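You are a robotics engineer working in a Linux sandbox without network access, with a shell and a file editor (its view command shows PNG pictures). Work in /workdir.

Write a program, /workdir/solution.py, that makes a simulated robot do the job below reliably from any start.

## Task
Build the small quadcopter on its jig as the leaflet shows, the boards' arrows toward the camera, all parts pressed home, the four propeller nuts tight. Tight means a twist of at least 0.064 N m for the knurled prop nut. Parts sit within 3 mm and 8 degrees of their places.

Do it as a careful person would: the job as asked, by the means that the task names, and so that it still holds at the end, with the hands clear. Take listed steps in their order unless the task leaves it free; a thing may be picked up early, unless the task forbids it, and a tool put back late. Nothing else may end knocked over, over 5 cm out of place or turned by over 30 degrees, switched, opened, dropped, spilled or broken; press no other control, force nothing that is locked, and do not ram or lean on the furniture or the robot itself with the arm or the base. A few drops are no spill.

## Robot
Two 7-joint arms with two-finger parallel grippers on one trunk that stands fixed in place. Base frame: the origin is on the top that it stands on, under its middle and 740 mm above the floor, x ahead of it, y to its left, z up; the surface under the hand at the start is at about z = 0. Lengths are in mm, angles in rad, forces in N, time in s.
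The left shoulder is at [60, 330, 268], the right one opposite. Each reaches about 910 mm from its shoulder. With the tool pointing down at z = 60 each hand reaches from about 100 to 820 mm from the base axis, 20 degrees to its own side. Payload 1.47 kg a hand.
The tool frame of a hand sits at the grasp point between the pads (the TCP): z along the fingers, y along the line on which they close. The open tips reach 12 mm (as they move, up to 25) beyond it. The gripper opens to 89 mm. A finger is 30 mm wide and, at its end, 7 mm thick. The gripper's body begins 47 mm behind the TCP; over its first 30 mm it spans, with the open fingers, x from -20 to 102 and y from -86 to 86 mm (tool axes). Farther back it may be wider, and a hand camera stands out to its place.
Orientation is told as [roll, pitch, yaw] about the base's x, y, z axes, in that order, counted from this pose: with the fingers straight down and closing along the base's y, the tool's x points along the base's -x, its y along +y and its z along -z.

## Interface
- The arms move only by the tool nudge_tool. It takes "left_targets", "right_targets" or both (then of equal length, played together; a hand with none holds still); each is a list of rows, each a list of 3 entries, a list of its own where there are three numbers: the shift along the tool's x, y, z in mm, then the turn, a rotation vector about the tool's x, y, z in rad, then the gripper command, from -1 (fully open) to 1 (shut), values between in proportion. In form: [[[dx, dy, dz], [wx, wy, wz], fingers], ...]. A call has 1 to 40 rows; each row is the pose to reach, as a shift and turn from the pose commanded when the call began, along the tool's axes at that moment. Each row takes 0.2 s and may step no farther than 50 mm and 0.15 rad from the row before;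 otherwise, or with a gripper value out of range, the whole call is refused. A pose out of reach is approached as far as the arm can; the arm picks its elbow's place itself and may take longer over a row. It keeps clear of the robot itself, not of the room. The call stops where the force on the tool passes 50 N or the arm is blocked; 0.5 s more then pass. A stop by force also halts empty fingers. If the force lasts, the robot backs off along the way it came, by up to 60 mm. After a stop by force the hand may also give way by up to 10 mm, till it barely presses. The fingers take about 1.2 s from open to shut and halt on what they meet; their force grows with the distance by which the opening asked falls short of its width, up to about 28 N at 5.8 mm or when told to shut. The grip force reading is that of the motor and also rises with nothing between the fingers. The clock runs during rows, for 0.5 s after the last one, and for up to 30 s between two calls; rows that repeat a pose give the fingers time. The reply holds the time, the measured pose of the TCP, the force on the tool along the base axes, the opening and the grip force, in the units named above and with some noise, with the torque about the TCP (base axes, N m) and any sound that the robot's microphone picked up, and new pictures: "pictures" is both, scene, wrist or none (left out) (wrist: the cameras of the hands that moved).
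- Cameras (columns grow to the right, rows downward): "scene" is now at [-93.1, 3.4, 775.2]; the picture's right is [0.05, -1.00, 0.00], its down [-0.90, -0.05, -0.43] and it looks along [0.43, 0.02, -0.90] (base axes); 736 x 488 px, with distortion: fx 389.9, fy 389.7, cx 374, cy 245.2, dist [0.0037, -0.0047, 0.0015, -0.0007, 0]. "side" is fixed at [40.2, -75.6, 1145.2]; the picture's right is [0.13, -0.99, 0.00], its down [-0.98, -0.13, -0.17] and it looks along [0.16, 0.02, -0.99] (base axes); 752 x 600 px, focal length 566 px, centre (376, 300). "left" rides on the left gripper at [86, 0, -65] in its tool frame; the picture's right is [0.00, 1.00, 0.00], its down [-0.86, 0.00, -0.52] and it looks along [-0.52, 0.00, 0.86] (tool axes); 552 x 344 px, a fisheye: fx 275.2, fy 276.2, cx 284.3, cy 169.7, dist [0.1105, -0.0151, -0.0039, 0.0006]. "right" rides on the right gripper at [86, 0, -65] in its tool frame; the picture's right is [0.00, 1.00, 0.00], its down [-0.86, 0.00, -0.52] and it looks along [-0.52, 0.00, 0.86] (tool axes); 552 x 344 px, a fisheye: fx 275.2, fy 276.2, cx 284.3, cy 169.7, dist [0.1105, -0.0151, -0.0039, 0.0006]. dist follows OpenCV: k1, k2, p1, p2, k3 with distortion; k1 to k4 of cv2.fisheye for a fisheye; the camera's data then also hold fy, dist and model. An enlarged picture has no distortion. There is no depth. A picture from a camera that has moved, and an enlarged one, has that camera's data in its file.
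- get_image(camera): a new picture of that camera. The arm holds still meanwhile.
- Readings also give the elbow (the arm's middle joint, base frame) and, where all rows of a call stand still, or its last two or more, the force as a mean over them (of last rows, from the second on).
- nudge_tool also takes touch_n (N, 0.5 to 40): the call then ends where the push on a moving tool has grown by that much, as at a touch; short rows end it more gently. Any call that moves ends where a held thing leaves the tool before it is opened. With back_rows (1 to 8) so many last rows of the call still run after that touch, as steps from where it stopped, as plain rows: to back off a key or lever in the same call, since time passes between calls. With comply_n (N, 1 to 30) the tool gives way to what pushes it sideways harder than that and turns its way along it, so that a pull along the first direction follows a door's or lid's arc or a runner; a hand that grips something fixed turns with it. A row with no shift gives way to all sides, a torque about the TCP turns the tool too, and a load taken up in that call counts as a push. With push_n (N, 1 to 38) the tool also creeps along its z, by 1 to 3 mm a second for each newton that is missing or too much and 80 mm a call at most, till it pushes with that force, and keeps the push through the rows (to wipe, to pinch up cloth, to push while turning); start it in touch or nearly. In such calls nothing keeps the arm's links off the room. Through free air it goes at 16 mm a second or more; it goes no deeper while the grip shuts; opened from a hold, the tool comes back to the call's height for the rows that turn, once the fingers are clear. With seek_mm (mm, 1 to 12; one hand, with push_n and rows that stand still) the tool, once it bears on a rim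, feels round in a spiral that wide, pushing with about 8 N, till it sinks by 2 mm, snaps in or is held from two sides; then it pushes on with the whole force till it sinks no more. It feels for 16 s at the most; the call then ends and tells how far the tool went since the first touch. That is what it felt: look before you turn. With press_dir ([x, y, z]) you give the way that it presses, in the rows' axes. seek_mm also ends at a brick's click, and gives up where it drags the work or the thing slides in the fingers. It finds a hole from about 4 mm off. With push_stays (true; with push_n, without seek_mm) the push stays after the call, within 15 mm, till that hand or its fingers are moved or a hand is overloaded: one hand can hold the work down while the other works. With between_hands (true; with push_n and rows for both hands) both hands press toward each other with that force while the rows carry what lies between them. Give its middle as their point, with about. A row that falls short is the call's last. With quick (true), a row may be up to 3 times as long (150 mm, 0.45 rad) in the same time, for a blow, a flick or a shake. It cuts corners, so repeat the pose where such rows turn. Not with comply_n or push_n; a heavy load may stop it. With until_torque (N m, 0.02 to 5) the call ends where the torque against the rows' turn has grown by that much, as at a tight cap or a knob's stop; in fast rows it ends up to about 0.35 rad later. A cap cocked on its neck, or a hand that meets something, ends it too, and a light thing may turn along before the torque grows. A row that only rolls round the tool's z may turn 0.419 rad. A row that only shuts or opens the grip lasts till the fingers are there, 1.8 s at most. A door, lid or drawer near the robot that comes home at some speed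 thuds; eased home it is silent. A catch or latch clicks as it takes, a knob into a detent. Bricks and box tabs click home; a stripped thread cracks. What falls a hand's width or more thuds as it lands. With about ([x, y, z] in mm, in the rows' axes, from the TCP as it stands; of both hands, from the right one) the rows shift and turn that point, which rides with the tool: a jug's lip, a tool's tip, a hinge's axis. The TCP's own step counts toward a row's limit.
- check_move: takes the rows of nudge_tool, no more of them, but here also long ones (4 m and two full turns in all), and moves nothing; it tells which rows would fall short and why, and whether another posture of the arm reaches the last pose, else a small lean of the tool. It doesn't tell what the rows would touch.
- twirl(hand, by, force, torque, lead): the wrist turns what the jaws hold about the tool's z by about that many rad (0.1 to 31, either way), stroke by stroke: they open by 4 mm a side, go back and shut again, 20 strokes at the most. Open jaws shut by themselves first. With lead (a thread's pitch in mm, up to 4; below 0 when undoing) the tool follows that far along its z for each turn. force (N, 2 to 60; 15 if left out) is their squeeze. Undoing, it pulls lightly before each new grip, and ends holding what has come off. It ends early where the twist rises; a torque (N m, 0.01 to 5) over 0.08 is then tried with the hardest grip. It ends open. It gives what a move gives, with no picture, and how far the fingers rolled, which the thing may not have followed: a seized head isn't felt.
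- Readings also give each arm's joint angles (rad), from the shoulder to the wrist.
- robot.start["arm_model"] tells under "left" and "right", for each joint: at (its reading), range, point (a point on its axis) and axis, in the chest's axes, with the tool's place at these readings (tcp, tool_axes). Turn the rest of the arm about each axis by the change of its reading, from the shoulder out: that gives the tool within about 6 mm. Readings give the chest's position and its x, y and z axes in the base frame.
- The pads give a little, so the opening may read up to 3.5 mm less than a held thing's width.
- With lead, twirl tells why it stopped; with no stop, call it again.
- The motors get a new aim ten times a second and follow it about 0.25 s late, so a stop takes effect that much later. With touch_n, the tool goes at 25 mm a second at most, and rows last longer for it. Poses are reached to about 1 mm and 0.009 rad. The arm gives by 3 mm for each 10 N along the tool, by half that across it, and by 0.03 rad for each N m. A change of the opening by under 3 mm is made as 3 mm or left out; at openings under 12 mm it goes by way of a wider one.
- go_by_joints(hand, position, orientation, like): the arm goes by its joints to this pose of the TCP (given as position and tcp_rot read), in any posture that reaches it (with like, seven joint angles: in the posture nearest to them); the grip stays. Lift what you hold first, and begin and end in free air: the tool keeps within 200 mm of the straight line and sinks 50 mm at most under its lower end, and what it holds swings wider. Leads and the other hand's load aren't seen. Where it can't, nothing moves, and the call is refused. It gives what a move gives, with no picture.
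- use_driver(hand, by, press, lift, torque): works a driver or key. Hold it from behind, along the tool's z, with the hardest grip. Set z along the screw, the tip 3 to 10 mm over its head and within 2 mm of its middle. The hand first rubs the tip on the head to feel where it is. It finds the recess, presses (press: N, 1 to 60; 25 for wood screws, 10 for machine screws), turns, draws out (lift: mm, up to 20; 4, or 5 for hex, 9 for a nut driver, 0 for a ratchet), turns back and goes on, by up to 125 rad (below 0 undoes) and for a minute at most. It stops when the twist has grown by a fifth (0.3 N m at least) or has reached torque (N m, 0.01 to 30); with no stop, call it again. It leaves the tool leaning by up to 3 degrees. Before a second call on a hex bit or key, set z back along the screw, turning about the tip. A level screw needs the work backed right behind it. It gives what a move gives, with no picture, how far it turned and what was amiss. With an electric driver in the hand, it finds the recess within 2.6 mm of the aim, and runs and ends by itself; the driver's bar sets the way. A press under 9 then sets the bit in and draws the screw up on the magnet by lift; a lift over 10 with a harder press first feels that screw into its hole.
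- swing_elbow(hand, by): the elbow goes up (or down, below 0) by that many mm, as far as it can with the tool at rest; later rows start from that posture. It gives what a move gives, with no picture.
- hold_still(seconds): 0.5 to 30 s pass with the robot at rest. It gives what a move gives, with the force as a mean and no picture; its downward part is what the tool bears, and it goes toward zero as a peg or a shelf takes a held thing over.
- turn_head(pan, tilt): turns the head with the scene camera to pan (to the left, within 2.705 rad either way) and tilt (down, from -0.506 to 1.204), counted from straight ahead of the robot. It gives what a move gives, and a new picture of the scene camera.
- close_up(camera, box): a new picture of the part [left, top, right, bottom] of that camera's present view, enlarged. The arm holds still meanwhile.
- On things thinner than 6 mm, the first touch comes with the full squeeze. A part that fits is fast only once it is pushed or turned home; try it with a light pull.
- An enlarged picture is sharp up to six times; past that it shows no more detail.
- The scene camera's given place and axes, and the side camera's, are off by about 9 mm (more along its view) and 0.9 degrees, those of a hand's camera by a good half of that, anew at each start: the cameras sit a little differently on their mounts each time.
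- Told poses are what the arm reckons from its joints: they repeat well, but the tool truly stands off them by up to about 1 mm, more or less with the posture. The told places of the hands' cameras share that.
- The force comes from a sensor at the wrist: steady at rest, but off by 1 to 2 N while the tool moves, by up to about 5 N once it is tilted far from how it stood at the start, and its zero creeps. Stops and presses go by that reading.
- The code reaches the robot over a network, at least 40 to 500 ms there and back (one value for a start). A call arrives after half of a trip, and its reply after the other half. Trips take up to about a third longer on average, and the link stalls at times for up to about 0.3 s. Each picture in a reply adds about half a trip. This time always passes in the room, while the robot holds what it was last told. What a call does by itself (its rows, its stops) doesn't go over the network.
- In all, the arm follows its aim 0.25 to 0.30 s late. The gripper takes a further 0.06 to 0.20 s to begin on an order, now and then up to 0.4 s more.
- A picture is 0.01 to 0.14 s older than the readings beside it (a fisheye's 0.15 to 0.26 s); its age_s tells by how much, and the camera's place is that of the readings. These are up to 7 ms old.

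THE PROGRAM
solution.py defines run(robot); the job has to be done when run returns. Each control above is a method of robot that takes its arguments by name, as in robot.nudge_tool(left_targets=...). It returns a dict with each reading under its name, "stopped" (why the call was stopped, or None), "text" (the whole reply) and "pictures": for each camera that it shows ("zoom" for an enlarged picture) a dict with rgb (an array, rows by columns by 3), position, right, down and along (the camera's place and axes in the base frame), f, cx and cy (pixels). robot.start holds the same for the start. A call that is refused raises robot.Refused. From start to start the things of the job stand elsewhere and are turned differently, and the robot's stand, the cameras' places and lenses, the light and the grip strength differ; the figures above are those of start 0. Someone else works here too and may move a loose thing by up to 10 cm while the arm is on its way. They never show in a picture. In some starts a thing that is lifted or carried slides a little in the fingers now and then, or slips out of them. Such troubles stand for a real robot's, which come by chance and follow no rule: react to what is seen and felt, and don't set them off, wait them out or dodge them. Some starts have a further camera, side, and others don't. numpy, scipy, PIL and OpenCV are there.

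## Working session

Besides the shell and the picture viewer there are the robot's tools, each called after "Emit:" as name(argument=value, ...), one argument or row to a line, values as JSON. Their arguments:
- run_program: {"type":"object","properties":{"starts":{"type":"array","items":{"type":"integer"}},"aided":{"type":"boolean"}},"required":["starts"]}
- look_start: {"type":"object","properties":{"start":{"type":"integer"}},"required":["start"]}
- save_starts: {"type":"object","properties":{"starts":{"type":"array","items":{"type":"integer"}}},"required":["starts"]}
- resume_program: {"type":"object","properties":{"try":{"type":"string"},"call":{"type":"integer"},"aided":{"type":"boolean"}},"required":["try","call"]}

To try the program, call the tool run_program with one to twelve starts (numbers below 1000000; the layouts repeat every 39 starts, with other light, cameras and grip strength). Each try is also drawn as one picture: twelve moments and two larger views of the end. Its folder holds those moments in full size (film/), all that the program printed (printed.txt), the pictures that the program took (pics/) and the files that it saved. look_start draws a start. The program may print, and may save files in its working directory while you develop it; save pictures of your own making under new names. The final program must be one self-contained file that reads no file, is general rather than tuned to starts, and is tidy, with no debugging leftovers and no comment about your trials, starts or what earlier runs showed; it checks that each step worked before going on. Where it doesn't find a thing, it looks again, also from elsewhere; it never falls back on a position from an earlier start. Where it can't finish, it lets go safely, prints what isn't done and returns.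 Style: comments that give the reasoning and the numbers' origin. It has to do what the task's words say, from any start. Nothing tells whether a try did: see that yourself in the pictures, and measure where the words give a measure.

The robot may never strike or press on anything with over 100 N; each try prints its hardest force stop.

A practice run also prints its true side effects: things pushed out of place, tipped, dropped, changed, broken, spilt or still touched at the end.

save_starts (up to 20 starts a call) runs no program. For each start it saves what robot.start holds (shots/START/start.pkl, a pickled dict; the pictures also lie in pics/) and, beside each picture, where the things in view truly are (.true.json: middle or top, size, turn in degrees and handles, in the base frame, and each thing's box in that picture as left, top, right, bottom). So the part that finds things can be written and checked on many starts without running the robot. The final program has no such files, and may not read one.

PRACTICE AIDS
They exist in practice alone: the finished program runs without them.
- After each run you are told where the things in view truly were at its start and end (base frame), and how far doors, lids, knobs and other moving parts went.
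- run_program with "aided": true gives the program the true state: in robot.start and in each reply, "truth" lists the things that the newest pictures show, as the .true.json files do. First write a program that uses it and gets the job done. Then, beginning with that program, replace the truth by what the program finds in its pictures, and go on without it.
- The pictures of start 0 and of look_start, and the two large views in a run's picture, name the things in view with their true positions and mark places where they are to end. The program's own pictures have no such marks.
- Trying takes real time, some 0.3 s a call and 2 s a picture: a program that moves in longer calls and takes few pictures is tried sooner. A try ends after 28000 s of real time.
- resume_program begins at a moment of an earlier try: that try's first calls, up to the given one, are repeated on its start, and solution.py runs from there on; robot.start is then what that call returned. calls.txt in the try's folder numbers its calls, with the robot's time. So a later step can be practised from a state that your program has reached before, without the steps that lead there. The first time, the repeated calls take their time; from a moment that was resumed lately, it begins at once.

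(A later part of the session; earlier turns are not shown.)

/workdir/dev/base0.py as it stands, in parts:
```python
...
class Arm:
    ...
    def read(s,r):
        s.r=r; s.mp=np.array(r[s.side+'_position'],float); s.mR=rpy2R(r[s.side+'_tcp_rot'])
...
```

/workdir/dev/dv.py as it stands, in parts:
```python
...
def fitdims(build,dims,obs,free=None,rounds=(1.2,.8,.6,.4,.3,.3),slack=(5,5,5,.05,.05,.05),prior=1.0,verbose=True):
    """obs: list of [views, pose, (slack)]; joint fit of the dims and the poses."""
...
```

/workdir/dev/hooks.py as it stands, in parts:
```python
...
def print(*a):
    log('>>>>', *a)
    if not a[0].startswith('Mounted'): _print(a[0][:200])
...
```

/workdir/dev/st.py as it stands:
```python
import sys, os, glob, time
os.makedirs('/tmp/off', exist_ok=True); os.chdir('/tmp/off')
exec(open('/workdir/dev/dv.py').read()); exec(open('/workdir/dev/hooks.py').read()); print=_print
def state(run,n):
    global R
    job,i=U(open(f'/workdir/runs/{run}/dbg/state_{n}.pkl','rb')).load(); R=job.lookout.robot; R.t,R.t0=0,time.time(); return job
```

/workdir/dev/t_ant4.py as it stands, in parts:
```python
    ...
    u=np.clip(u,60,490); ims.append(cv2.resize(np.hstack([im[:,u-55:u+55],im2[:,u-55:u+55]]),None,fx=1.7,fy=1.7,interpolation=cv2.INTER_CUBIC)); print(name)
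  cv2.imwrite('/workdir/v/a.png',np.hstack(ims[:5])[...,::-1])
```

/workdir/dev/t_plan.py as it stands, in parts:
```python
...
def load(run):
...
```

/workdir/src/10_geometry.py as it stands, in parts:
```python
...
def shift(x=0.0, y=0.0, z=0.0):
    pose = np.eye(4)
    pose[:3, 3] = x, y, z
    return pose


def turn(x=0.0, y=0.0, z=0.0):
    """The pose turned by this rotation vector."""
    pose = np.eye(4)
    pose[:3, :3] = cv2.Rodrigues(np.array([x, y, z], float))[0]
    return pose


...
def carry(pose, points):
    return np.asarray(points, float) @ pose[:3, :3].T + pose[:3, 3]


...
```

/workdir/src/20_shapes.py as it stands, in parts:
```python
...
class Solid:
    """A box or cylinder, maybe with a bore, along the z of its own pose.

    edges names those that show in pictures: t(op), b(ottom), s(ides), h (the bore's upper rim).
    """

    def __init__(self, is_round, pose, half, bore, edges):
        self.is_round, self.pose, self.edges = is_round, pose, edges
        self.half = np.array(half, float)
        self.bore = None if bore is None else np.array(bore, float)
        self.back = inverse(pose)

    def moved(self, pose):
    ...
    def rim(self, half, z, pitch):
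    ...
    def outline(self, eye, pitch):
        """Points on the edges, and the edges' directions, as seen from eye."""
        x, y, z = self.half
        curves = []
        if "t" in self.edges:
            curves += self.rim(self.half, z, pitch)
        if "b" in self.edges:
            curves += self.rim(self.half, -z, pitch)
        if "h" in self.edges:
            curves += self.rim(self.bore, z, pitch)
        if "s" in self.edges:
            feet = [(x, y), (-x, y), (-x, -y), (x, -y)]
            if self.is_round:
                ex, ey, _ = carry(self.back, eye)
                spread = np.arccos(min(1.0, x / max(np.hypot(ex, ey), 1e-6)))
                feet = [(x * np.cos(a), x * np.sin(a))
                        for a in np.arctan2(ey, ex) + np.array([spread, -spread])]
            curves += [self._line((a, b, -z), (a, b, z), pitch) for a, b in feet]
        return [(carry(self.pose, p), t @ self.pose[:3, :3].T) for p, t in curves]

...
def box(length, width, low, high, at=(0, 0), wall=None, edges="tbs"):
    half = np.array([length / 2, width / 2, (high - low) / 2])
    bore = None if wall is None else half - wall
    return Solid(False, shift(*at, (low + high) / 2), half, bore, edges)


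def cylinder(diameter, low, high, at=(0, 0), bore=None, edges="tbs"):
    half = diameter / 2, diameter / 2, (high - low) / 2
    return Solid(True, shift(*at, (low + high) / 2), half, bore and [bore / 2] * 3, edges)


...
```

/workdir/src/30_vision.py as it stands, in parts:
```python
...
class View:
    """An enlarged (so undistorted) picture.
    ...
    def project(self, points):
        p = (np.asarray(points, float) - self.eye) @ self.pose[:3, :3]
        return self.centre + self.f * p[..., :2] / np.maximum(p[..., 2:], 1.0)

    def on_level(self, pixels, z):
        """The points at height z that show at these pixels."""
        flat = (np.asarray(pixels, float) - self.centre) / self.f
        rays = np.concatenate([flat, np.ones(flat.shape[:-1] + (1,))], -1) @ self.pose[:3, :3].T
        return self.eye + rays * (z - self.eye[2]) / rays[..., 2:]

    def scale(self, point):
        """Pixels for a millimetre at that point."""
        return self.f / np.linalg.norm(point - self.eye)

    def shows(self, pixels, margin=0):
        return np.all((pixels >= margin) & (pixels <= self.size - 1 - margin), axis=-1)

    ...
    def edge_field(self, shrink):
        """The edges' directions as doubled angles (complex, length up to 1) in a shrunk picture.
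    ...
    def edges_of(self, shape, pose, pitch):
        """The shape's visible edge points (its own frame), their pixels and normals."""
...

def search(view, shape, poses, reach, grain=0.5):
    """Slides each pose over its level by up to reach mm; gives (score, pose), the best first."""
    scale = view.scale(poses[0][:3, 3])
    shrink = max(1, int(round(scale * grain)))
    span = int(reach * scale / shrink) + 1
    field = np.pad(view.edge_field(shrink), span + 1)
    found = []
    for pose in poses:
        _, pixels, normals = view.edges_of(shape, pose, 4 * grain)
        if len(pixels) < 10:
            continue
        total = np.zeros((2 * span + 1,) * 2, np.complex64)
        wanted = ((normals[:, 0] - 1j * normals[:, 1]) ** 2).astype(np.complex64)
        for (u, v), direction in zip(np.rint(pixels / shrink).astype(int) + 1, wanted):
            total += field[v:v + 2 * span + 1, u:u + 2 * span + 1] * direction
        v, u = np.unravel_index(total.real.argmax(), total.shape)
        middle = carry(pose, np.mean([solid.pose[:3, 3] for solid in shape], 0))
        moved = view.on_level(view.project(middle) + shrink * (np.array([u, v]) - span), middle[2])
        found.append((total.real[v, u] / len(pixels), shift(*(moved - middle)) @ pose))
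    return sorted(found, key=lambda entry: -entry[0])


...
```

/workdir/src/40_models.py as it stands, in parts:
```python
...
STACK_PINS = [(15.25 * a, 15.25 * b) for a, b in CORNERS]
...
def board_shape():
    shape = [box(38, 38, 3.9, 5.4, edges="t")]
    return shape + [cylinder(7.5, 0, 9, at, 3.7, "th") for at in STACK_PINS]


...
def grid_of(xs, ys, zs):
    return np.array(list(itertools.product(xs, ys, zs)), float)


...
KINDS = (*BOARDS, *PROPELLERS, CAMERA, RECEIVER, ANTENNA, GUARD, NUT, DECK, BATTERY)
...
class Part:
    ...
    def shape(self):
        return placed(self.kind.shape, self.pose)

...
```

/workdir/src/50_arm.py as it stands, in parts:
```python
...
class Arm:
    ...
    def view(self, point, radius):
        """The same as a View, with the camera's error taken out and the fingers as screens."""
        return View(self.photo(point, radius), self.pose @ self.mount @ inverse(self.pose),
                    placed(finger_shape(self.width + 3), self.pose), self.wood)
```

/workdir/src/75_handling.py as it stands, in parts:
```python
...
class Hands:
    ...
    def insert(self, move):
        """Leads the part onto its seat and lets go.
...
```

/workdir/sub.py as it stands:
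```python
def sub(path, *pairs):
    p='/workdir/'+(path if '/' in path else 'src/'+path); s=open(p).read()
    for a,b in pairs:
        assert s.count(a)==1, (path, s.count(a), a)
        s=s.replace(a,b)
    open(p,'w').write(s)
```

```bash
cd /workdir; grep -B4 "did not get through" runs/030_start*/log.txt | cut -c1-260 | sed 's/runs.030_//' | head -60; cat dev/t_ant.py | head -30; python3 - <<'E'
import glob,numpy as np
A=np.vstack([np.loadtxt(f,ndmin=2) for f in glob.glob('runs/030_*/swings.txt')])
dq=np.abs(A[:,2:9]); m=dq.max(1)
for lo,hi in ((0,.3),(.3,.6),(.6,1),(1,1.5),(1.5,2),(2,3),(3,7)):
    s=(m>=lo)&(m<hi); print(lo,hi,s.sum(),np.percentile(A[s,1],[0,10,50,90,100]).round(2))
print(np.abs(A[:,12:]).max())
E
```

```text
start0/log.txt-[164 269s 392r]   fit measure 0.86 [-0.03 -0.05 -0.18  0.04 -0.22  0.03] 
start0/log.txt-[169 276s 399r]   fit pick 0.65 [-0.39  0.48 -0.16  0.01 -0.05  0.27] colour 1.00
start0/log.txt-[171 280s 401r] glide     ok   touch 4 off [-0.14 -0.31  0.16] F [-0.1, -0.1, 0.0] w 75.6 sq 0.0 (2r)
start0/log.txt-[173 284s 406r] pick width 65.5 force 26.9 (14r)
start0/log.txt:[179 296s 422r] TROUBLE the left hand did not get through
--
start10/log.txt-[228 350s 498r] REFUSED go_by_joints it found no way there; nothing moved
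start10/log.txt-[228 350s 498r] swing FAILED to [486.61 450.03 154.72] at [423.7 440.9 189.6] (1r)
start10/log.txt-[228 350s 499r] REFUSED go_by_joints it found no way there; nothing moved
start10/log.txt-[228 350s 499r] swing FAILED to [486.61 450.03 190.  ] at [423.7 440.9 189.6] (1r)
start10/log.txt:[228 350s 499r] TROUBLE the left hand did not get through
--
start4/log.txt-[59 114s 197r]   fit measure 0.90 [ 0.07  0.17  0.41  0.07  0.05 -1.16] 
start4/log.txt-[64 120s 203r]   fit pick 0.94 [ 0.24 -0.27  0.14 -0.   -0.    0.02] colour 1.00
start4/log.txt-[66 123s 205r] glide     ok   touch 4 off [-0.14 -0.13 -0.32] F [0.0, 0.2, 0.3] w 28.8 sq 0.1 (1r)
start4/log.txt-[68 126s 208r] pick width 18.8 force 28.1 (12r)
start4/log.txt:[72 136s 221r] TROUBLE the left hand did not get through
--
start7/log.txt-[100 180s 296r] hand_eye (array([ 5.06,  5.21, -7.44, -0.06, -0.11,  0.34]), array([395.81, 262.32,  21.4 ]), np.float64(167.07)) (9r)
start7/log.txt-[105 198s 309r]   fit pick 0.82 [ 1.75 -1.69  0.03 -0.01  0.01  0.  ] colour 1.00
start7/log.txt-[107 201s 312r] glide     ok   touch 4 off [-0.04 -0.1   0.16] F [-0.1, -0.7, -0.5] w 25.9 sq 0.1 (2r)
start7/log.txt-[109 204s 314r] pick width 16.3 force 28.0 (52r)
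start7/log.txt:[113 211s 325r] TROUBLE the right hand did not get through
--
start7/log.txt-[160 296s 416r] REFUSED go_by_joints it found no way there; nothing moved
start7/log.txt-[160 296s 416r] swing FAILED to [239.11  98.79 147.95] at [428.1  -8.5 190. ] (0r)
start7/log.txt-[161 298s 418r] REFUSED go_by_joints it found no way there; nothing moved
start7/log.txt-[161 298s 418r] swing FAILED to [239.11  98.79 147.95] at [339.3  73.5 189.6] (0r)
start7/log.txt:[161 298s 418r] TROUBLE the left hand did not get through
--
start7/log.txt-[185 337s 459r] REFUSED go_by_joints it found no way there; nothing moved
start7/log.txt-[185 337s 459r] swing FAILED to [223.43  75.72 190.  ] at [600.6 474.  189.2] (1r)
start7/log.txt-[188 348s 471r] go_by_joints ['heard: thud', 'stopped (left hand): the held thing left the tool; the commanded pose is now the measured one']
start7/log.txt-[188 348s 471r] swing FAILED to [223.43  75.72 128.84] at [223.6  76.  128.8] (2r)
start7/log.txt:[188 348s 471r] TROUBLE the left hand did not get through
exec(open('/workdir/dev/st.py').read())
def loadfit(f):
    d=pickle.load(open(f,'rb')); P_=d['pose']
    pic=dict(position=P_[:3,3],right=P_[:3,0],down=P_[:3,1],along=P_[:3,2],f=d['f'],cx=d['centre'][0]+.5,cy=d['centre'][1]+.5,rgb=cv2.imdecode(d['jpg'],1))
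    d['view']=View(pic,screens=[Solid(*s) for s in d['screens']],wood=d['wood']); d['kind']=KINDS[d['kind']]; return d
if __name__=='__main__':
  for f in sorted(glob.glob('/workdir/runs/0[12]*/dbg/*measure_grip.pkl')):
    d=loadfit(f)
    if d['kind'] is not ANTENNA: continue
    v,pads,exp=d['view'],d['axes'],d['poses'][0]
    res=[]
    for drop in (-6,-3,0,3,6):
        for sw in np.arange(-.3,.31,.075):
            p=shift(z=-drop)@pads@turn(y=sw)@inverse(pads)@exp
            fit=_refine([v],ANTENNA.shape,p,(1.5,1,1.5,.01,.03,.005),pads); res.append((fit.share,as_step(inverse(pads)@fit.pose@inverse(exp)@pads)*DEG,(fit.pose-exp)[:3,3]))
    res.sort(key=lambda e:-e[0]); f0=_best_fit(v,ANTENNA.shape,d['poses'],d['reach'],d['slack'],pads)
    sight=np.degrees(np.arccos(unit(v.eye-exp[:3,3])@exp[:3,2]))
    print(f[14:-17],f'up {np.degrees(lean(exp)):.0f} sight {sight:.0f} was {f0.share:.2f}',(f0.pose-exp)[:3,3],'| best',f'{res[0][0]:.2f}',res[0][1],res[0][2])
0 0.3 10 [1.32 1.4  2.5  3.29 4.93]
0.3 0.6 67 [1.2  1.43 2.01 3.03 4.54]
0.6 1 108 [1.53 1.65 2.   3.32 4.74]
1 1.5 87 [1.94 2.24 2.6  3.6  4.85]
1.5 2 95 [2.65 2.85 3.1  3.9  8.34]
2 3 43 [3.2  3.39 3.94 5.4  6.14]
3 7 83 [4.26 4.69 5.24 6.99 9.65]
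0.76
```

```bash
cd /workdir; cat dev/st.py; cat > dev/t_dropshow.py <<'E'
import glob,pickle,cv2,numpy as np,sys
tiles=[]
for f in sorted(glob.glob('/workdir/runs/030*/dbg/drop_*.pkl')):
    d=pickle.load(open(f,'rb')); t=d['truth']
    if not any(w in t['name'] for w in sys.argv[1:]): continue
    if t['tilt']==0 and t['foot_top_z'][0]==0: continue
    for v in d['views'][:2]:
        im=cv2.imdecode(v['jpg'],1)[...,::-1].astype(np.float32); im=np.clip(im*min(2.5,120/im.mean()),0,255).astype(np.uint8)
        h=im.shape[0]; c=int(h*0.15); im=cv2.resize(im[c:h-c,c:h-c],(250,250),interpolation=cv2.INTER_AREA)
        cv2.putText(im,f[19:-4].replace('start','').replace('/dbg/drop','')+f" t{t['tilt']} z{t['foot_top_z'][0]:.0f}",(2,14),0,0.5,(255,255,255),1); tiles.append(im)
while len(tiles)%6: tiles.append(tiles[0]*0)
cv2.imwrite('/workdir/v/a.png',np.vstack([np.hstack(tiles[i:i+6]) for i in range(0,len(tiles),6)]))
E
python3 dev/t_dropshow.py nut camera board receiver
```

```text
import sys, os, glob, time
os.makedirs('/tmp/off', exist_ok=True); os.chdir('/tmp/off')
exec(open('/workdir/dev/dv.py').read()); exec(open('/workdir/dev/hooks.py').read()); print=_print
def state(run,n):
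    global R
    job,i=U(open(f'/workdir/runs/{run}/dbg/state_{n}.pkl','rb')).load(); R=job.lookout.robot; R.t,R.t0=0,time.time(); return job
```

View /workdir/v/a.png

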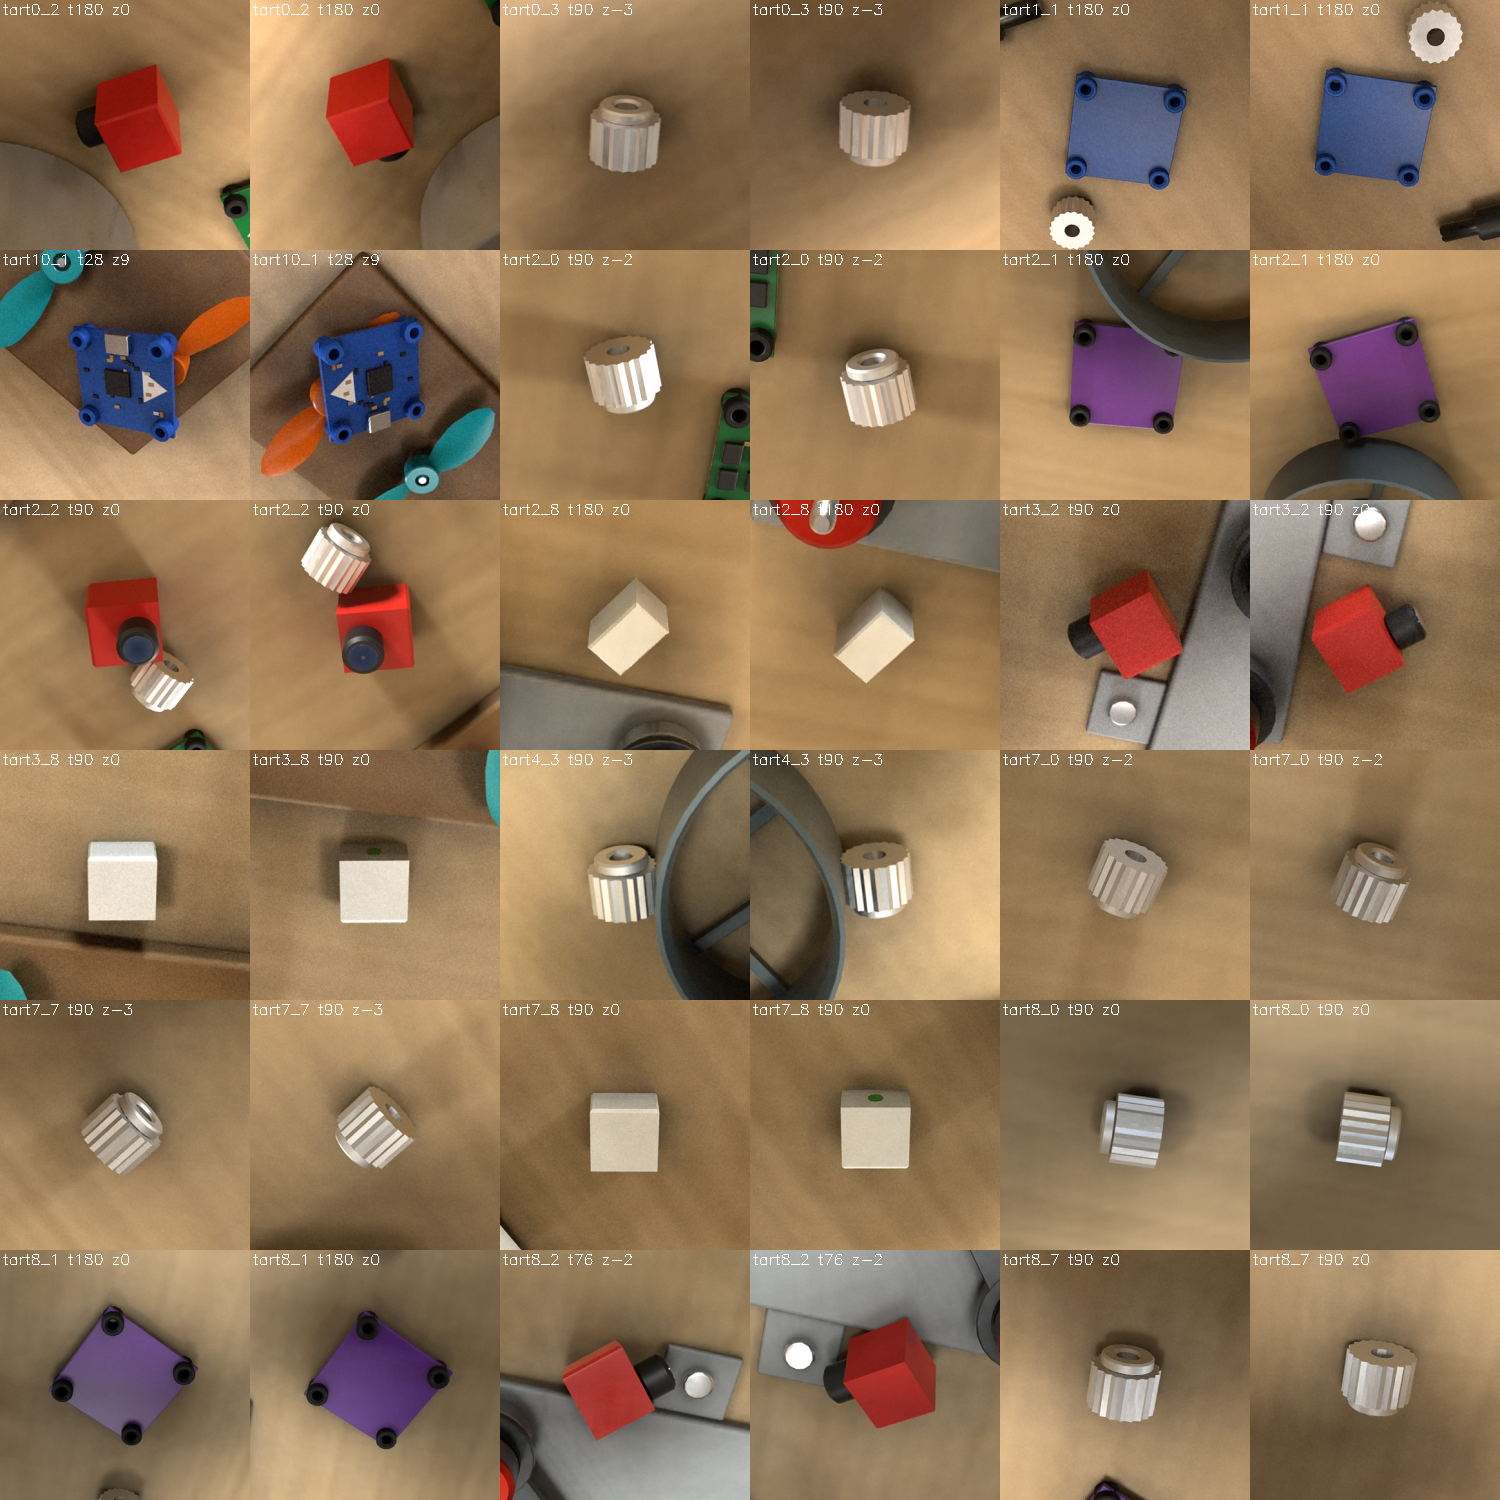

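```bash
cd /workdir; python3 dev/t_dropshow.py battery propeller
```

```text
(no output)
```

View /workdir/v/a.png

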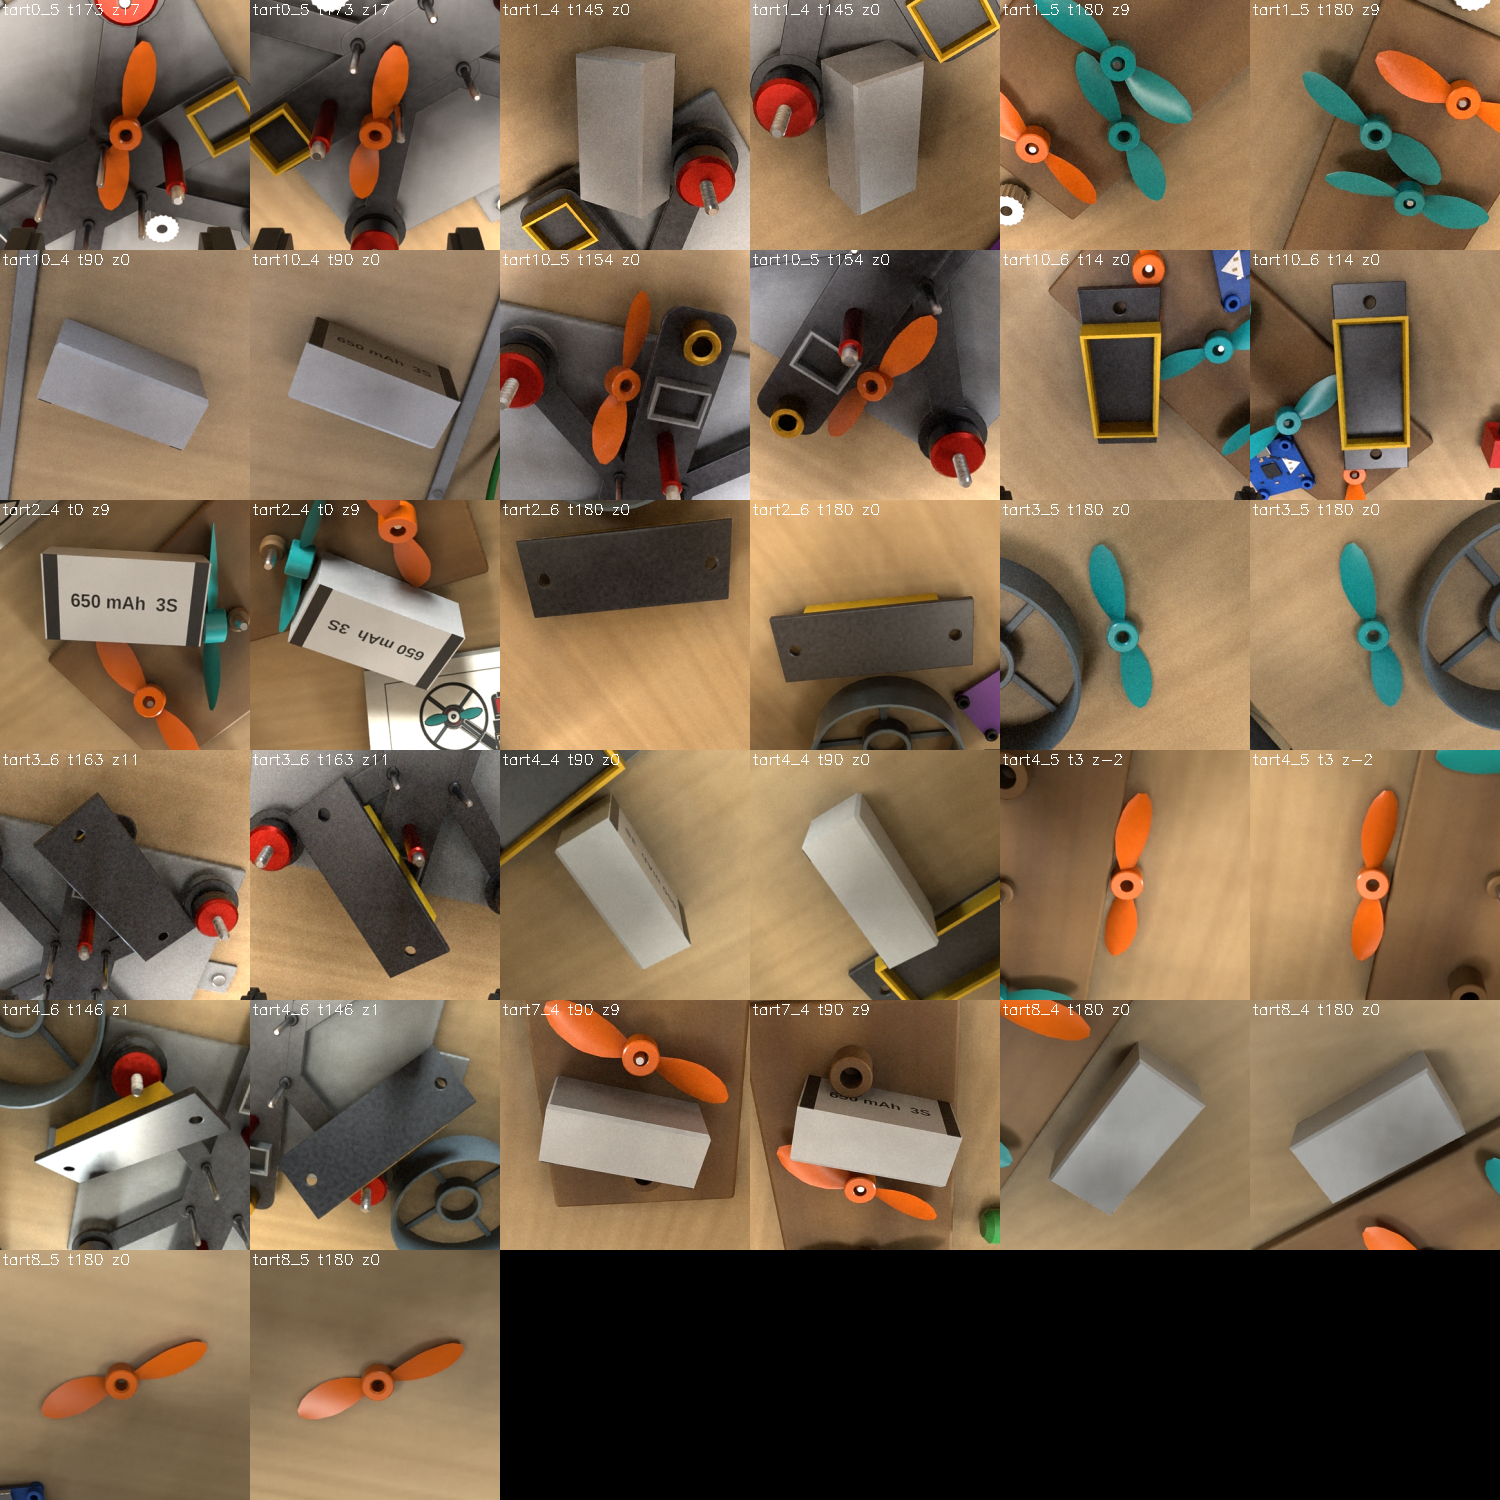

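```bash
cd /workdir; cat dev/dv.py; cat > dev/drops.py <<'E'
exec(open('/workdir/dev/st.py').read())
refine, best_fit = _refine, _best_fit
def unpack(d):
    P_=d['pose']; pic=dict(position=P_[:3,3],right=P_[:3,0],down=P_[:3,1],along=P_[:3,2],f=d['f'],cx=d['centre'][0]+.5,cy=d['centre'][1]+.5,rgb=cv2.imdecode(d['jpg'],1))
    return View(pic,screens=[Solid(*s) for s in d['screens']],wood=d['wood'])
def loaddrop(name):
    s,n=name.split('_'); d=pickle.load(open(f'/workdir/runs/030_start{s}/dbg/drop_{n}.pkl','rb'))
    d['kind']=KINDS[d['views'][0]['kind']]; d['views']=[unpack(v) for v in d['views']]; d['wides']=[unpack(v) for v in d['wides']]; d['c']=np.array(d['truth']['centre']); return d
DROPS=[f.split('start')[1].replace('/dbg/drop','')[:-4] for f in sorted(glob.glob('/workdir/runs/030*/dbg/drop_*.pkl'))]
def bright(v): return np.clip(v.rgb*min(2.5,120/v.rgb.mean()),0,255).astype(np.uint8)
def tile(v,items,c,r,size,text=''):
    u=v.project(c); h=r*v.scale(c); k=size/2/h
    im=cv2.warpAffine(bright(v),np.array([[k,0,size/2-k*u[0]],[0,k,size/2-k*u[1]]]),(size,size),flags=cv2.INTER_CUBIC)
    for shape,pose in items:
        for p in v.edges_of(shape,pose,1.0)[1]:
            q=(p-u)*k+size/2; cv2.circle(im,(int(q[0]*16),int(q[1]*16)),12,(0,255,255),-1,cv2.LINE_AA,4)
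    cv2.putText(im,text,(2,14),0,0.5,(255,255,255),1); return im
def sheet(tiles,cols):
    while len(tiles)%cols: tiles.append(tiles[0]*0)
    cv2.imwrite('/workdir/v/a.png',np.vstack([np.hstack(tiles[i:i+cols]) for i in range(0,len(tiles),cols)])[...,::-1])
E
cat > t_tmp.py <<'E'
exec(open('/workdir/dev/drops.py').read())
T=[]
for n in ('2_5','8_5','4_5','3_5'):
    d=loaddrop(n)
    for v in d['views']: T.append(tile(v,[],d['c'],42,480,n+f" t{d['truth']['tilt']}"))
sheet(T,3)
E
export OMP_NUM_THREADS=1 OPENBLAS_NUM_THREADS=1; python3 t_tmp.py
```

```text
import sys,glob,json,pickle,os
for f in sorted(glob.glob('/workdir/src/*.py')): exec(compile(open(f).read(),f,'exec'))
np.set_printoptions(precision=2,suppress=True,linewidth=160)
def loadpic(f):
    p=json.load(open(f[:-4]+'.json')); p['rgb']=cv2.imread(f)[...,::-1].copy(); return p
def draw(view,items,up=1,crop=None,gain=1.0):
    im=cv2.resize(np.clip(view.rgb*gain,0,255).astype(np.uint8),None,fx=up,fy=up,interpolation=cv2.INTER_CUBIC)
    for shape,pose in items:
        _,px,_=view.edges_of(shape,pose,1.0)
        for u,v in (px+.5)*up-.5: cv2.circle(im,(int(u*16),int(v*16)),12,(0,255,255),-1,cv2.LINE_AA,4)
    return im
def save(ims,cols=3,name='/workdir/v/a.png'):
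    h=max(i.shape[0] for i in ims); w=max(i.shape[1] for i in ims); o=[]
    for i in ims:
        c=np.zeros((h,w,3),np.uint8); c[:i.shape[0],:i.shape[1]]=i; o.append(c)
    while len(o)%cols: o.append(o[0]*0)
    cv2.imwrite(name,np.vstack([np.hstack(o[i:i+cols]) for i in range(0,len(o),cols)])[...,::-1])
def fitdims(build,dims,obs,free=None,rounds=(1.2,.8,.6,.4,.3,.3),slack=(5,5,5,.05,.05,.05),prior=1.0,verbose=True):
    """obs: list of [views, pose, (slack)]; joint fit of the dims and the poses."""
    dims=dict(dims); free=list(free or dims); d0=np.array([dims[k] for k in free]); n=len(free)
    steps=[np.zeros(6) for o in obs]; base=[o[1].copy() for o in obs]
    def P(i,s): return shift(*base[i][:3,3])@as_pose(s)@shift(*-base[i][:3,3])@base[i]
    def pts(sh,eye): 
        c=[c for s in sh for c in s.outline(eye,.7)]; return np.vstack([a for a,b in c])
    for reach in rounds:
        H=np.zeros((n+6*len(obs),)*2); g=np.zeros(len(H)); sh=build(dims); errs=[]
        shs=[build({**dims,k:dims[k]+1e-4}) for k in free]
        for i,o in enumerate(obs):
            pose=P(i,steps[i])
            for v in o[0]:
                eye=carry(inverse(pose),v.eye); p,t,seen=visible_edges(sh,eye,.7,placed(v.screens,inverse(pose)))
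                px=v.project(carry(pose,p)); run=v.project(carry(pose,p+.05*t))-px; sc=v.scale(pose[:3,3])
                seen&=v.shows(px,4)&(np.linalg.norm(run,axis=1)>.015*sc); nr=unit(run)[:,::-1]*[1,-1]
                span=max(2,reach*sc); e=v.nearest_edges(px[seen],nr[seen],span); w=np.nan_to_num(np.clip(1-(e/span)**2,0,1)**2); errs.append(e/sc)
                J=np.zeros((seen.sum(),len(H)))
                for k,s2 in enumerate(shs):
                    p2=pts(s2,eye)
                    if len(p2)==len(p): J[:,k]=(((v.project(carry(pose,p2))-px)*nr).sum(1)/1e-4)[seen]
                for k in range(6):
                    d=np.zeros(6); d[k]=1e-4; J[:,n+6*i+k]=(((v.project(carry(P(i,steps[i]+d),p))-px)*nr).sum(1)/1e-4)[seen]
                H+=J.T@(J*w[:,None]); g+=J.T@(np.nan_to_num(e)*w)
            sl=np.array(o[2] if len(o)>2 else slack,float); idx=n+6*i+np.arange(6); H[idx,idx]+=sl**-2; g[idx]-=steps[i]/sl**2
        cur=np.array([dims[k] for k in free]); H[np.arange(n),np.arange(n)]+=prior**-2; g[:n]-=(cur-d0)/prior**2
        x=np.linalg.solve(H,g)
        for k,dx in zip(free,x): dims[k]+=dx
        for i in range(len(obs)): steps[i]+=x[n+6*i:n+6*i+6]
    sd=np.sqrt(np.diag(np.linalg.inv(H)))
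    if verbose: print(' '.join(f'{k}={dims[k]:.2f}({s:.2f})' for k,s in zip(free,sd))); print('inl',[round(float(np.mean(np.abs(e)<.15)),2) for e in errs])
    return dims,[P(i,s) for i,s in enumerate(steps)]
```

View /workdir/v/a.png

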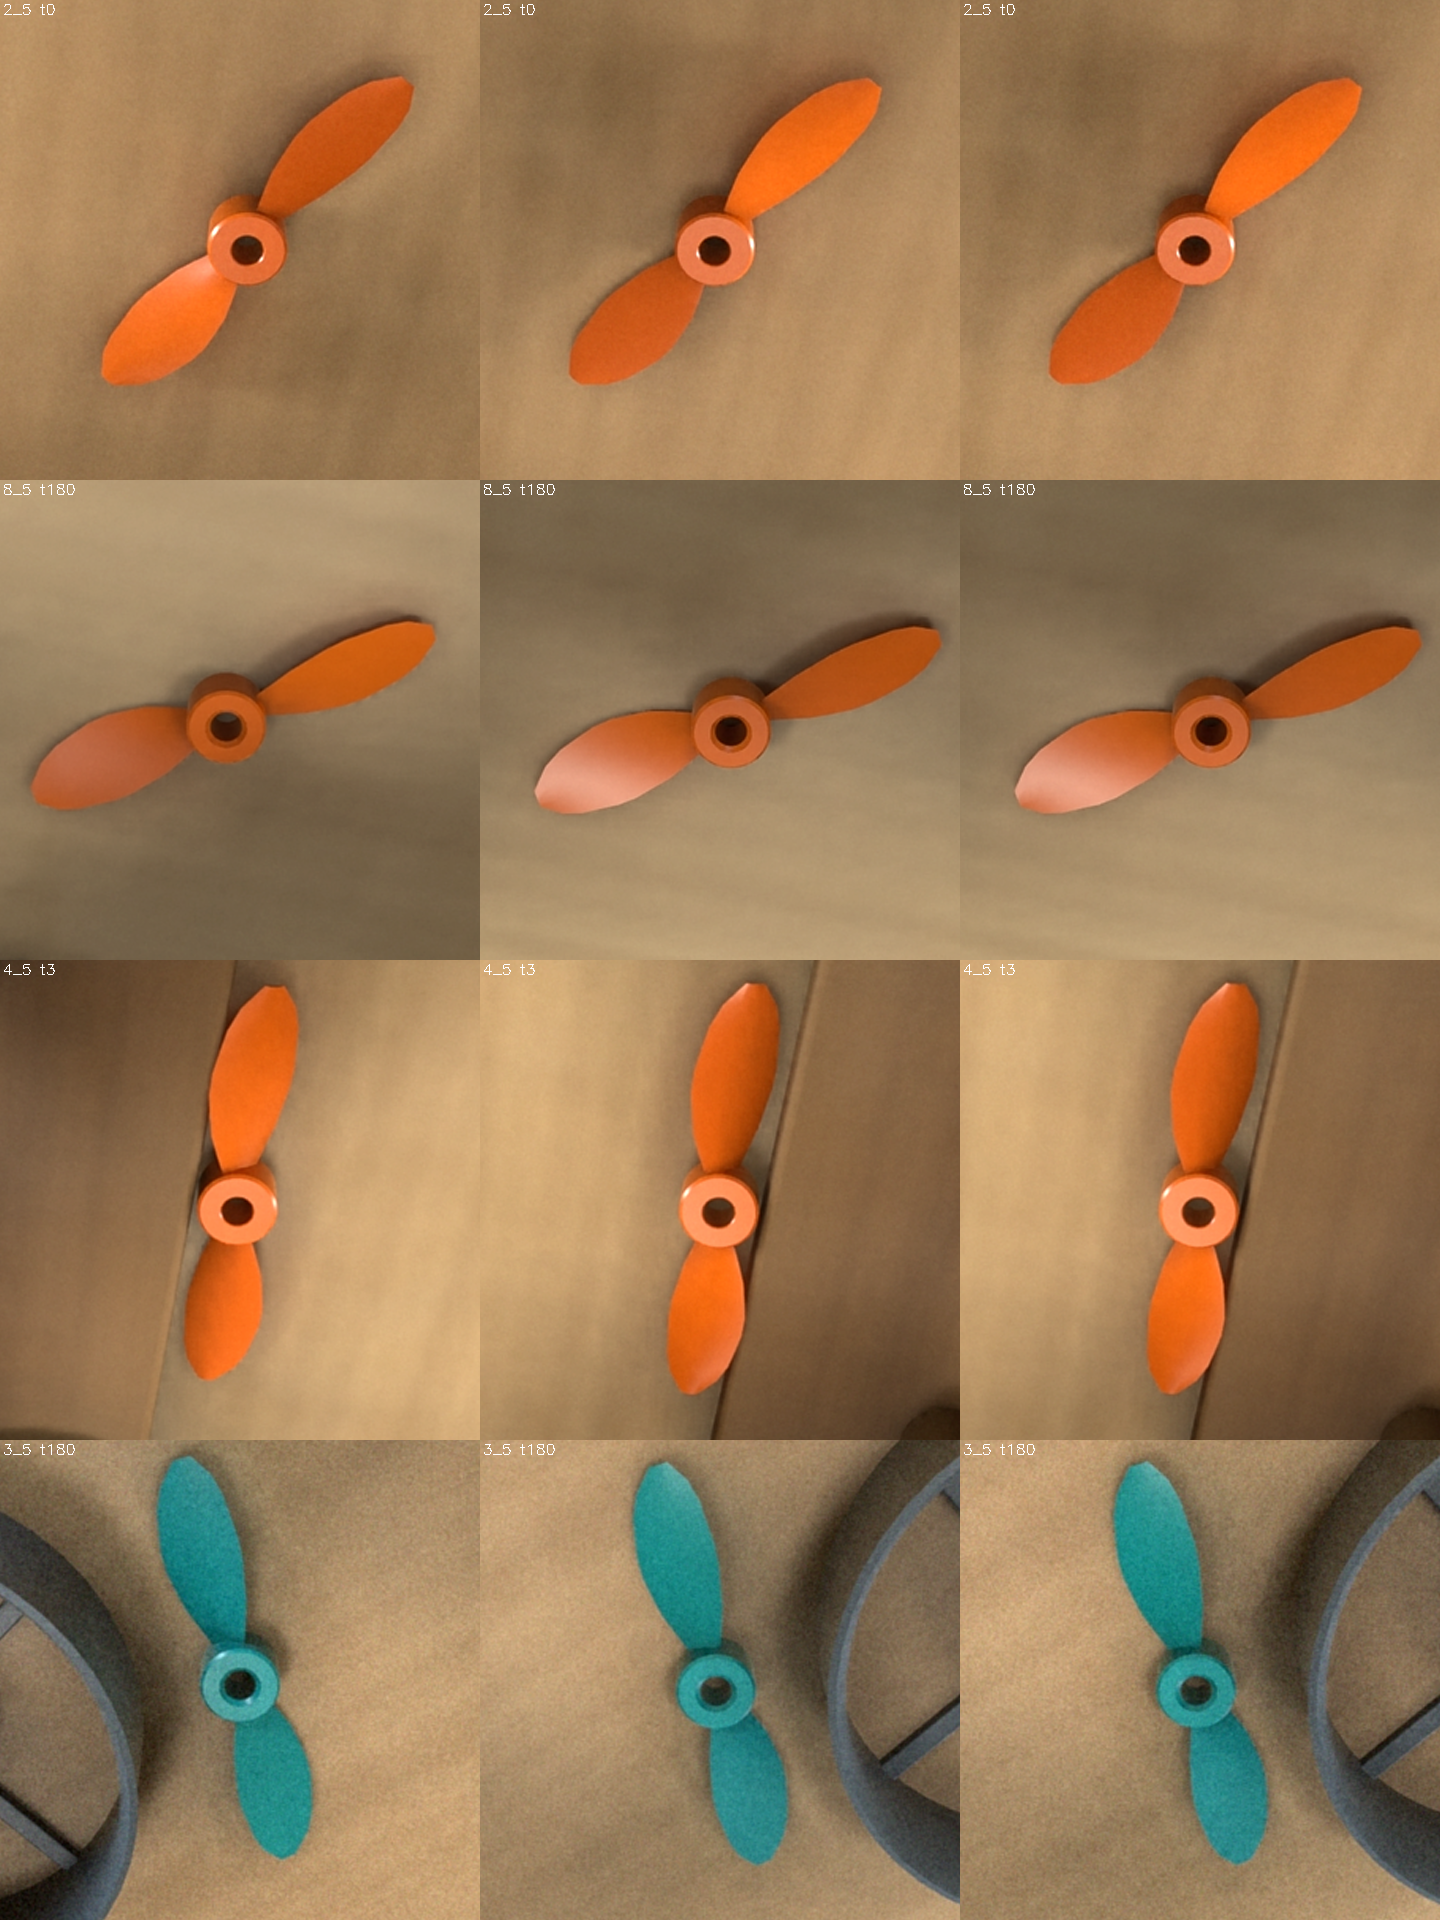

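```bash
cd /workdir; cp -r src src_v2; cat sub.py; cat > t_tmp.py <<'E'
import sys; sys.path.insert(0,'/workdir')
from sub import sub
sub('20_shapes.py',
('''    edges names those that show in pictures: t(op), b(ottom), s(ides), h (the bore's upper rim).
''','''    edges names those that show in pictures: t(op), b(ottom), n(earer of the two), s(ides), and
    h (the bore's nearer rim).
'''),
('''        x, y, z = self.half
        curves = []
        if "t" in self.edges:
            curves += self.rim(self.half, z, pitch)
        if "b" in self.edges:
            curves += self.rim(self.half, -z, pitch)
        if "h" in self.edges:
            curves += self.rim(self.bore, z, pitch)
        if "s" in self.edges:
            feet = [(x, y), (-x, y), (-x, -y), (x, -y)]
            if self.is_round:
                ex, ey, _ = carry(self.back, eye)
''','''        x, y, z = self.half
        ex, ey, ez = carry(self.back, eye)
        nearer = np.copysign(z, ez)
        rims = {"t": (self.half, z), "b": (self.half, -z), "n": (self.half, nearer), "h": (self.bore, nearer)}
        curves = [curve for name in rims if name in self.edges for curve in self.rim(*rims[name], pitch)]
        if "s" in self.edges:
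            feet = [(x, y), (-x, y), (-x, -y), (x, -y)]
            if self.is_round:
'''))
sub('40_models.py',
('''    shape = [box(38, 38, 3.9, 5.4, edges="t")]
    return shape + [cylinder(7.5, 0, 9, at, 3.7, "th") for at in STACK_PINS]''',
'''    shape = [box(38, 38, 3.9, 5.4, edges="n")]
    return shape + [cylinder(7.5, 0, 9, at, 3.7, "nh") for at in STACK_PINS]'''))
sub('30_vision.py',
('''def search(view, shape, poses, reach, grain=0.5):
    """Slides each pose over its level by up to reach mm; gives (score, pose), the best first."""
    scale = view.scale(poses[0][:3, 3])
    shrink = max(1, int(round(scale * grain)))
    span = int(reach * scale / shrink) + 1
    field = np.pad(view.edge_field(shrink), span + 1)
    found = []
    for pose in poses:
        _, pixels, normals = view.edges_of(shape, pose, 4 * grain)
        if len(pixels) < 10:
            continue
        total = np.zeros((2 * span + 1,) * 2, np.complex64)
        wanted = ((normals[:, 0] - 1j * normals[:, 1]) ** 2).astype(np.complex64)
        for (u, v), direction in zip(np.rint(pixels / shrink).astype(int) + 1, wanted):
            total += field[v:v + 2 * span + 1, u:u + 2 * span + 1] * direction
        v, u = np.unravel_index(total.real.argmax(), total.shape)
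        middle = carry(pose, np.mean([solid.pose[:3, 3] for solid in shape], 0))
        moved = view.on_level(view.project(middle) + shrink * (np.array([u, v]) - span), middle[2])
        found.append((total.real[v, u] / len(pixels), shift(*(moved - middle)) @ pose))
    return sorted(found, key=lambda entry: -entry[0])
''','''class Slider:
    """Slides outlines that lie about a place over a view, by up to reach mm in steps of about grain mm."""

    def __init__(self, view, place, reach, grain):
        self.view, self.grain = view, grain
        self.shrink = max(1, int(round(view.scale(place) * grain)))
        self.span = int(reach * view.scale(place) / self.shrink) + 1
        self.field = np.pad(view.edge_field(self.shrink), self.span + 1)

    def scores(self, shape, pose):
        """How well the outline lies on edges for each shift (rows by columns); 0 if too little of it shows."""
        _, pixels, normals = self.view.edges_of(shape, pose, 4 * self.grain)
        size = 2 * self.span + 1
        total = np.zeros((size, size), np.complex64)
        wanted = ((normals[:, 0] - 1j * normals[:, 1]) ** 2).astype(np.complex64)
        for (u, v), direction in zip(np.rint(pixels / self.shrink).astype(int) + 1, wanted):
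            total += self.field[v:v + size, u:u + size] * direction
        return total.real * (len(pixels) >= 10) / max(1, len(pixels))


def search(view, shape, poses, reach, grain=0.5):
    """Slides each pose over its level by up to reach mm; gives (score, pose), the best first."""
    slider, found = Slider(view, poses[0][:3, 3], reach, grain), []
    for pose in poses:
        scores = slider.scores(shape, pose)
        if scores.any():
            v, u = np.unravel_index(scores.argmax(), scores.shape)
            middle = carry(pose, np.mean([solid.pose[:3, 3] for solid in shape], 0))
            moved = view.on_level(view.project(middle) + slider.shrink * (np.array([u, v]) - slider.span), middle[2])
            found.append((scores[v, u], shift(*(moved - middle)) @ pose))
    return sorted(found, key=lambda entry: -entry[0])


def search_in_space(views, shape, poses, place, reach, grain):
    """The same with several views, for poses about one place that may also be shifted in height."""
    shifts = grid_of(*[np.arange(-reach, reach + grain, grain)] * 3)
    shifts = shifts[np.linalg.norm(shifts, axis=1) < reach]
    sliders, found = [Slider(view, place, 1.4 * reach, grain) for view in views], []
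    cells = [np.clip(np.rint((view.project(place + shifts) - view.project(place)) / slider.shrink).astype(int)
                     + slider.span, 0, 2 * slider.span).T for view, slider in zip(views, sliders)]
    for pose in poses:
        scores = sum(slider.scores(shape, pose)[v, u] for slider, (u, v) in zip(sliders, cells)) / len(views)
        found.append((scores.max(), shift(*shifts[scores.argmax()]) @ pose))
    return found
'''))
E
python3 t_tmp.py; cat > t_tmp.py <<'E'
exec(open('/workdir/dev/drops.py').read())
def build(p): return [cylinder(p['D'],p['z0'],p['z1'],bore=p['b'],edges='tbsh'),cylinder(p['d'],p['lo'],p['z0']+.1,edges='bs'),cylinder(p['d2'],0,1,bore=p['b2'],edges='bh')]
dims=dict(D=16.3,z0=3,z1=14,b=5.6,d=13,lo=.8,d2=11.5,b2=7)
obs=[];T=[]
for n in ('0_3','2_0','4_3','7_0','7_7','8_0'):
    d=loaddrop(n); c=d['c']; V=d['views'][:2]
    poses=[shift(*c)@turn(z=a)@turn(y=np.pi/2)@shift(z=-7) for a in np.arange(48)*np.pi/24]
    s,p=max(search_in_space(V,build(dims),poses,c,3,.4),key=lambda e:e[0]); print(n,s); obs.append([V,p,(2,2,.3,.02,.02,.1)])
dims,ps=fitdims(build,dims,obs,free=['D','z0','b','d','lo','d2','b2'])
for o,p in zip(obs,ps):
    for v in o[0]: T.append(tile(v,[(build(dims),p)],carry(p,[0,0,7]),14,380))
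sheet(T,4)
E
export OMP_NUM_THREADS=1 OPENBLAS_NUM_THREADS=1; python3 t_tmp.py
```

```text
def sub(path, *pairs):
    p='/workdir/'+(path if '/' in path else 'src/'+path); s=open(p).read()
    for a,b in pairs:
        assert s.count(a)==1, (path, s.count(a), a)
        s=s.replace(a,b)
    open(p,'w').write(s)
0_3 0.6271809
2_0 0.60439223
4_3 0.5238622
7_0 0.5685776
7_7 0.53999615
8_0 0.7759054
D=16.32(0.02) z0=2.90(0.01) b=5.62(0.06) d=13.03(0.03) lo=0.43(0.01) d2=11.82(0.04) b2=6.97(0.05)
inl [0.71, 0.74, 0.71, 0.81, 0.72, 0.72, 0.58, 0.67, 0.32, 0.74, 0.65, 0.79]
```

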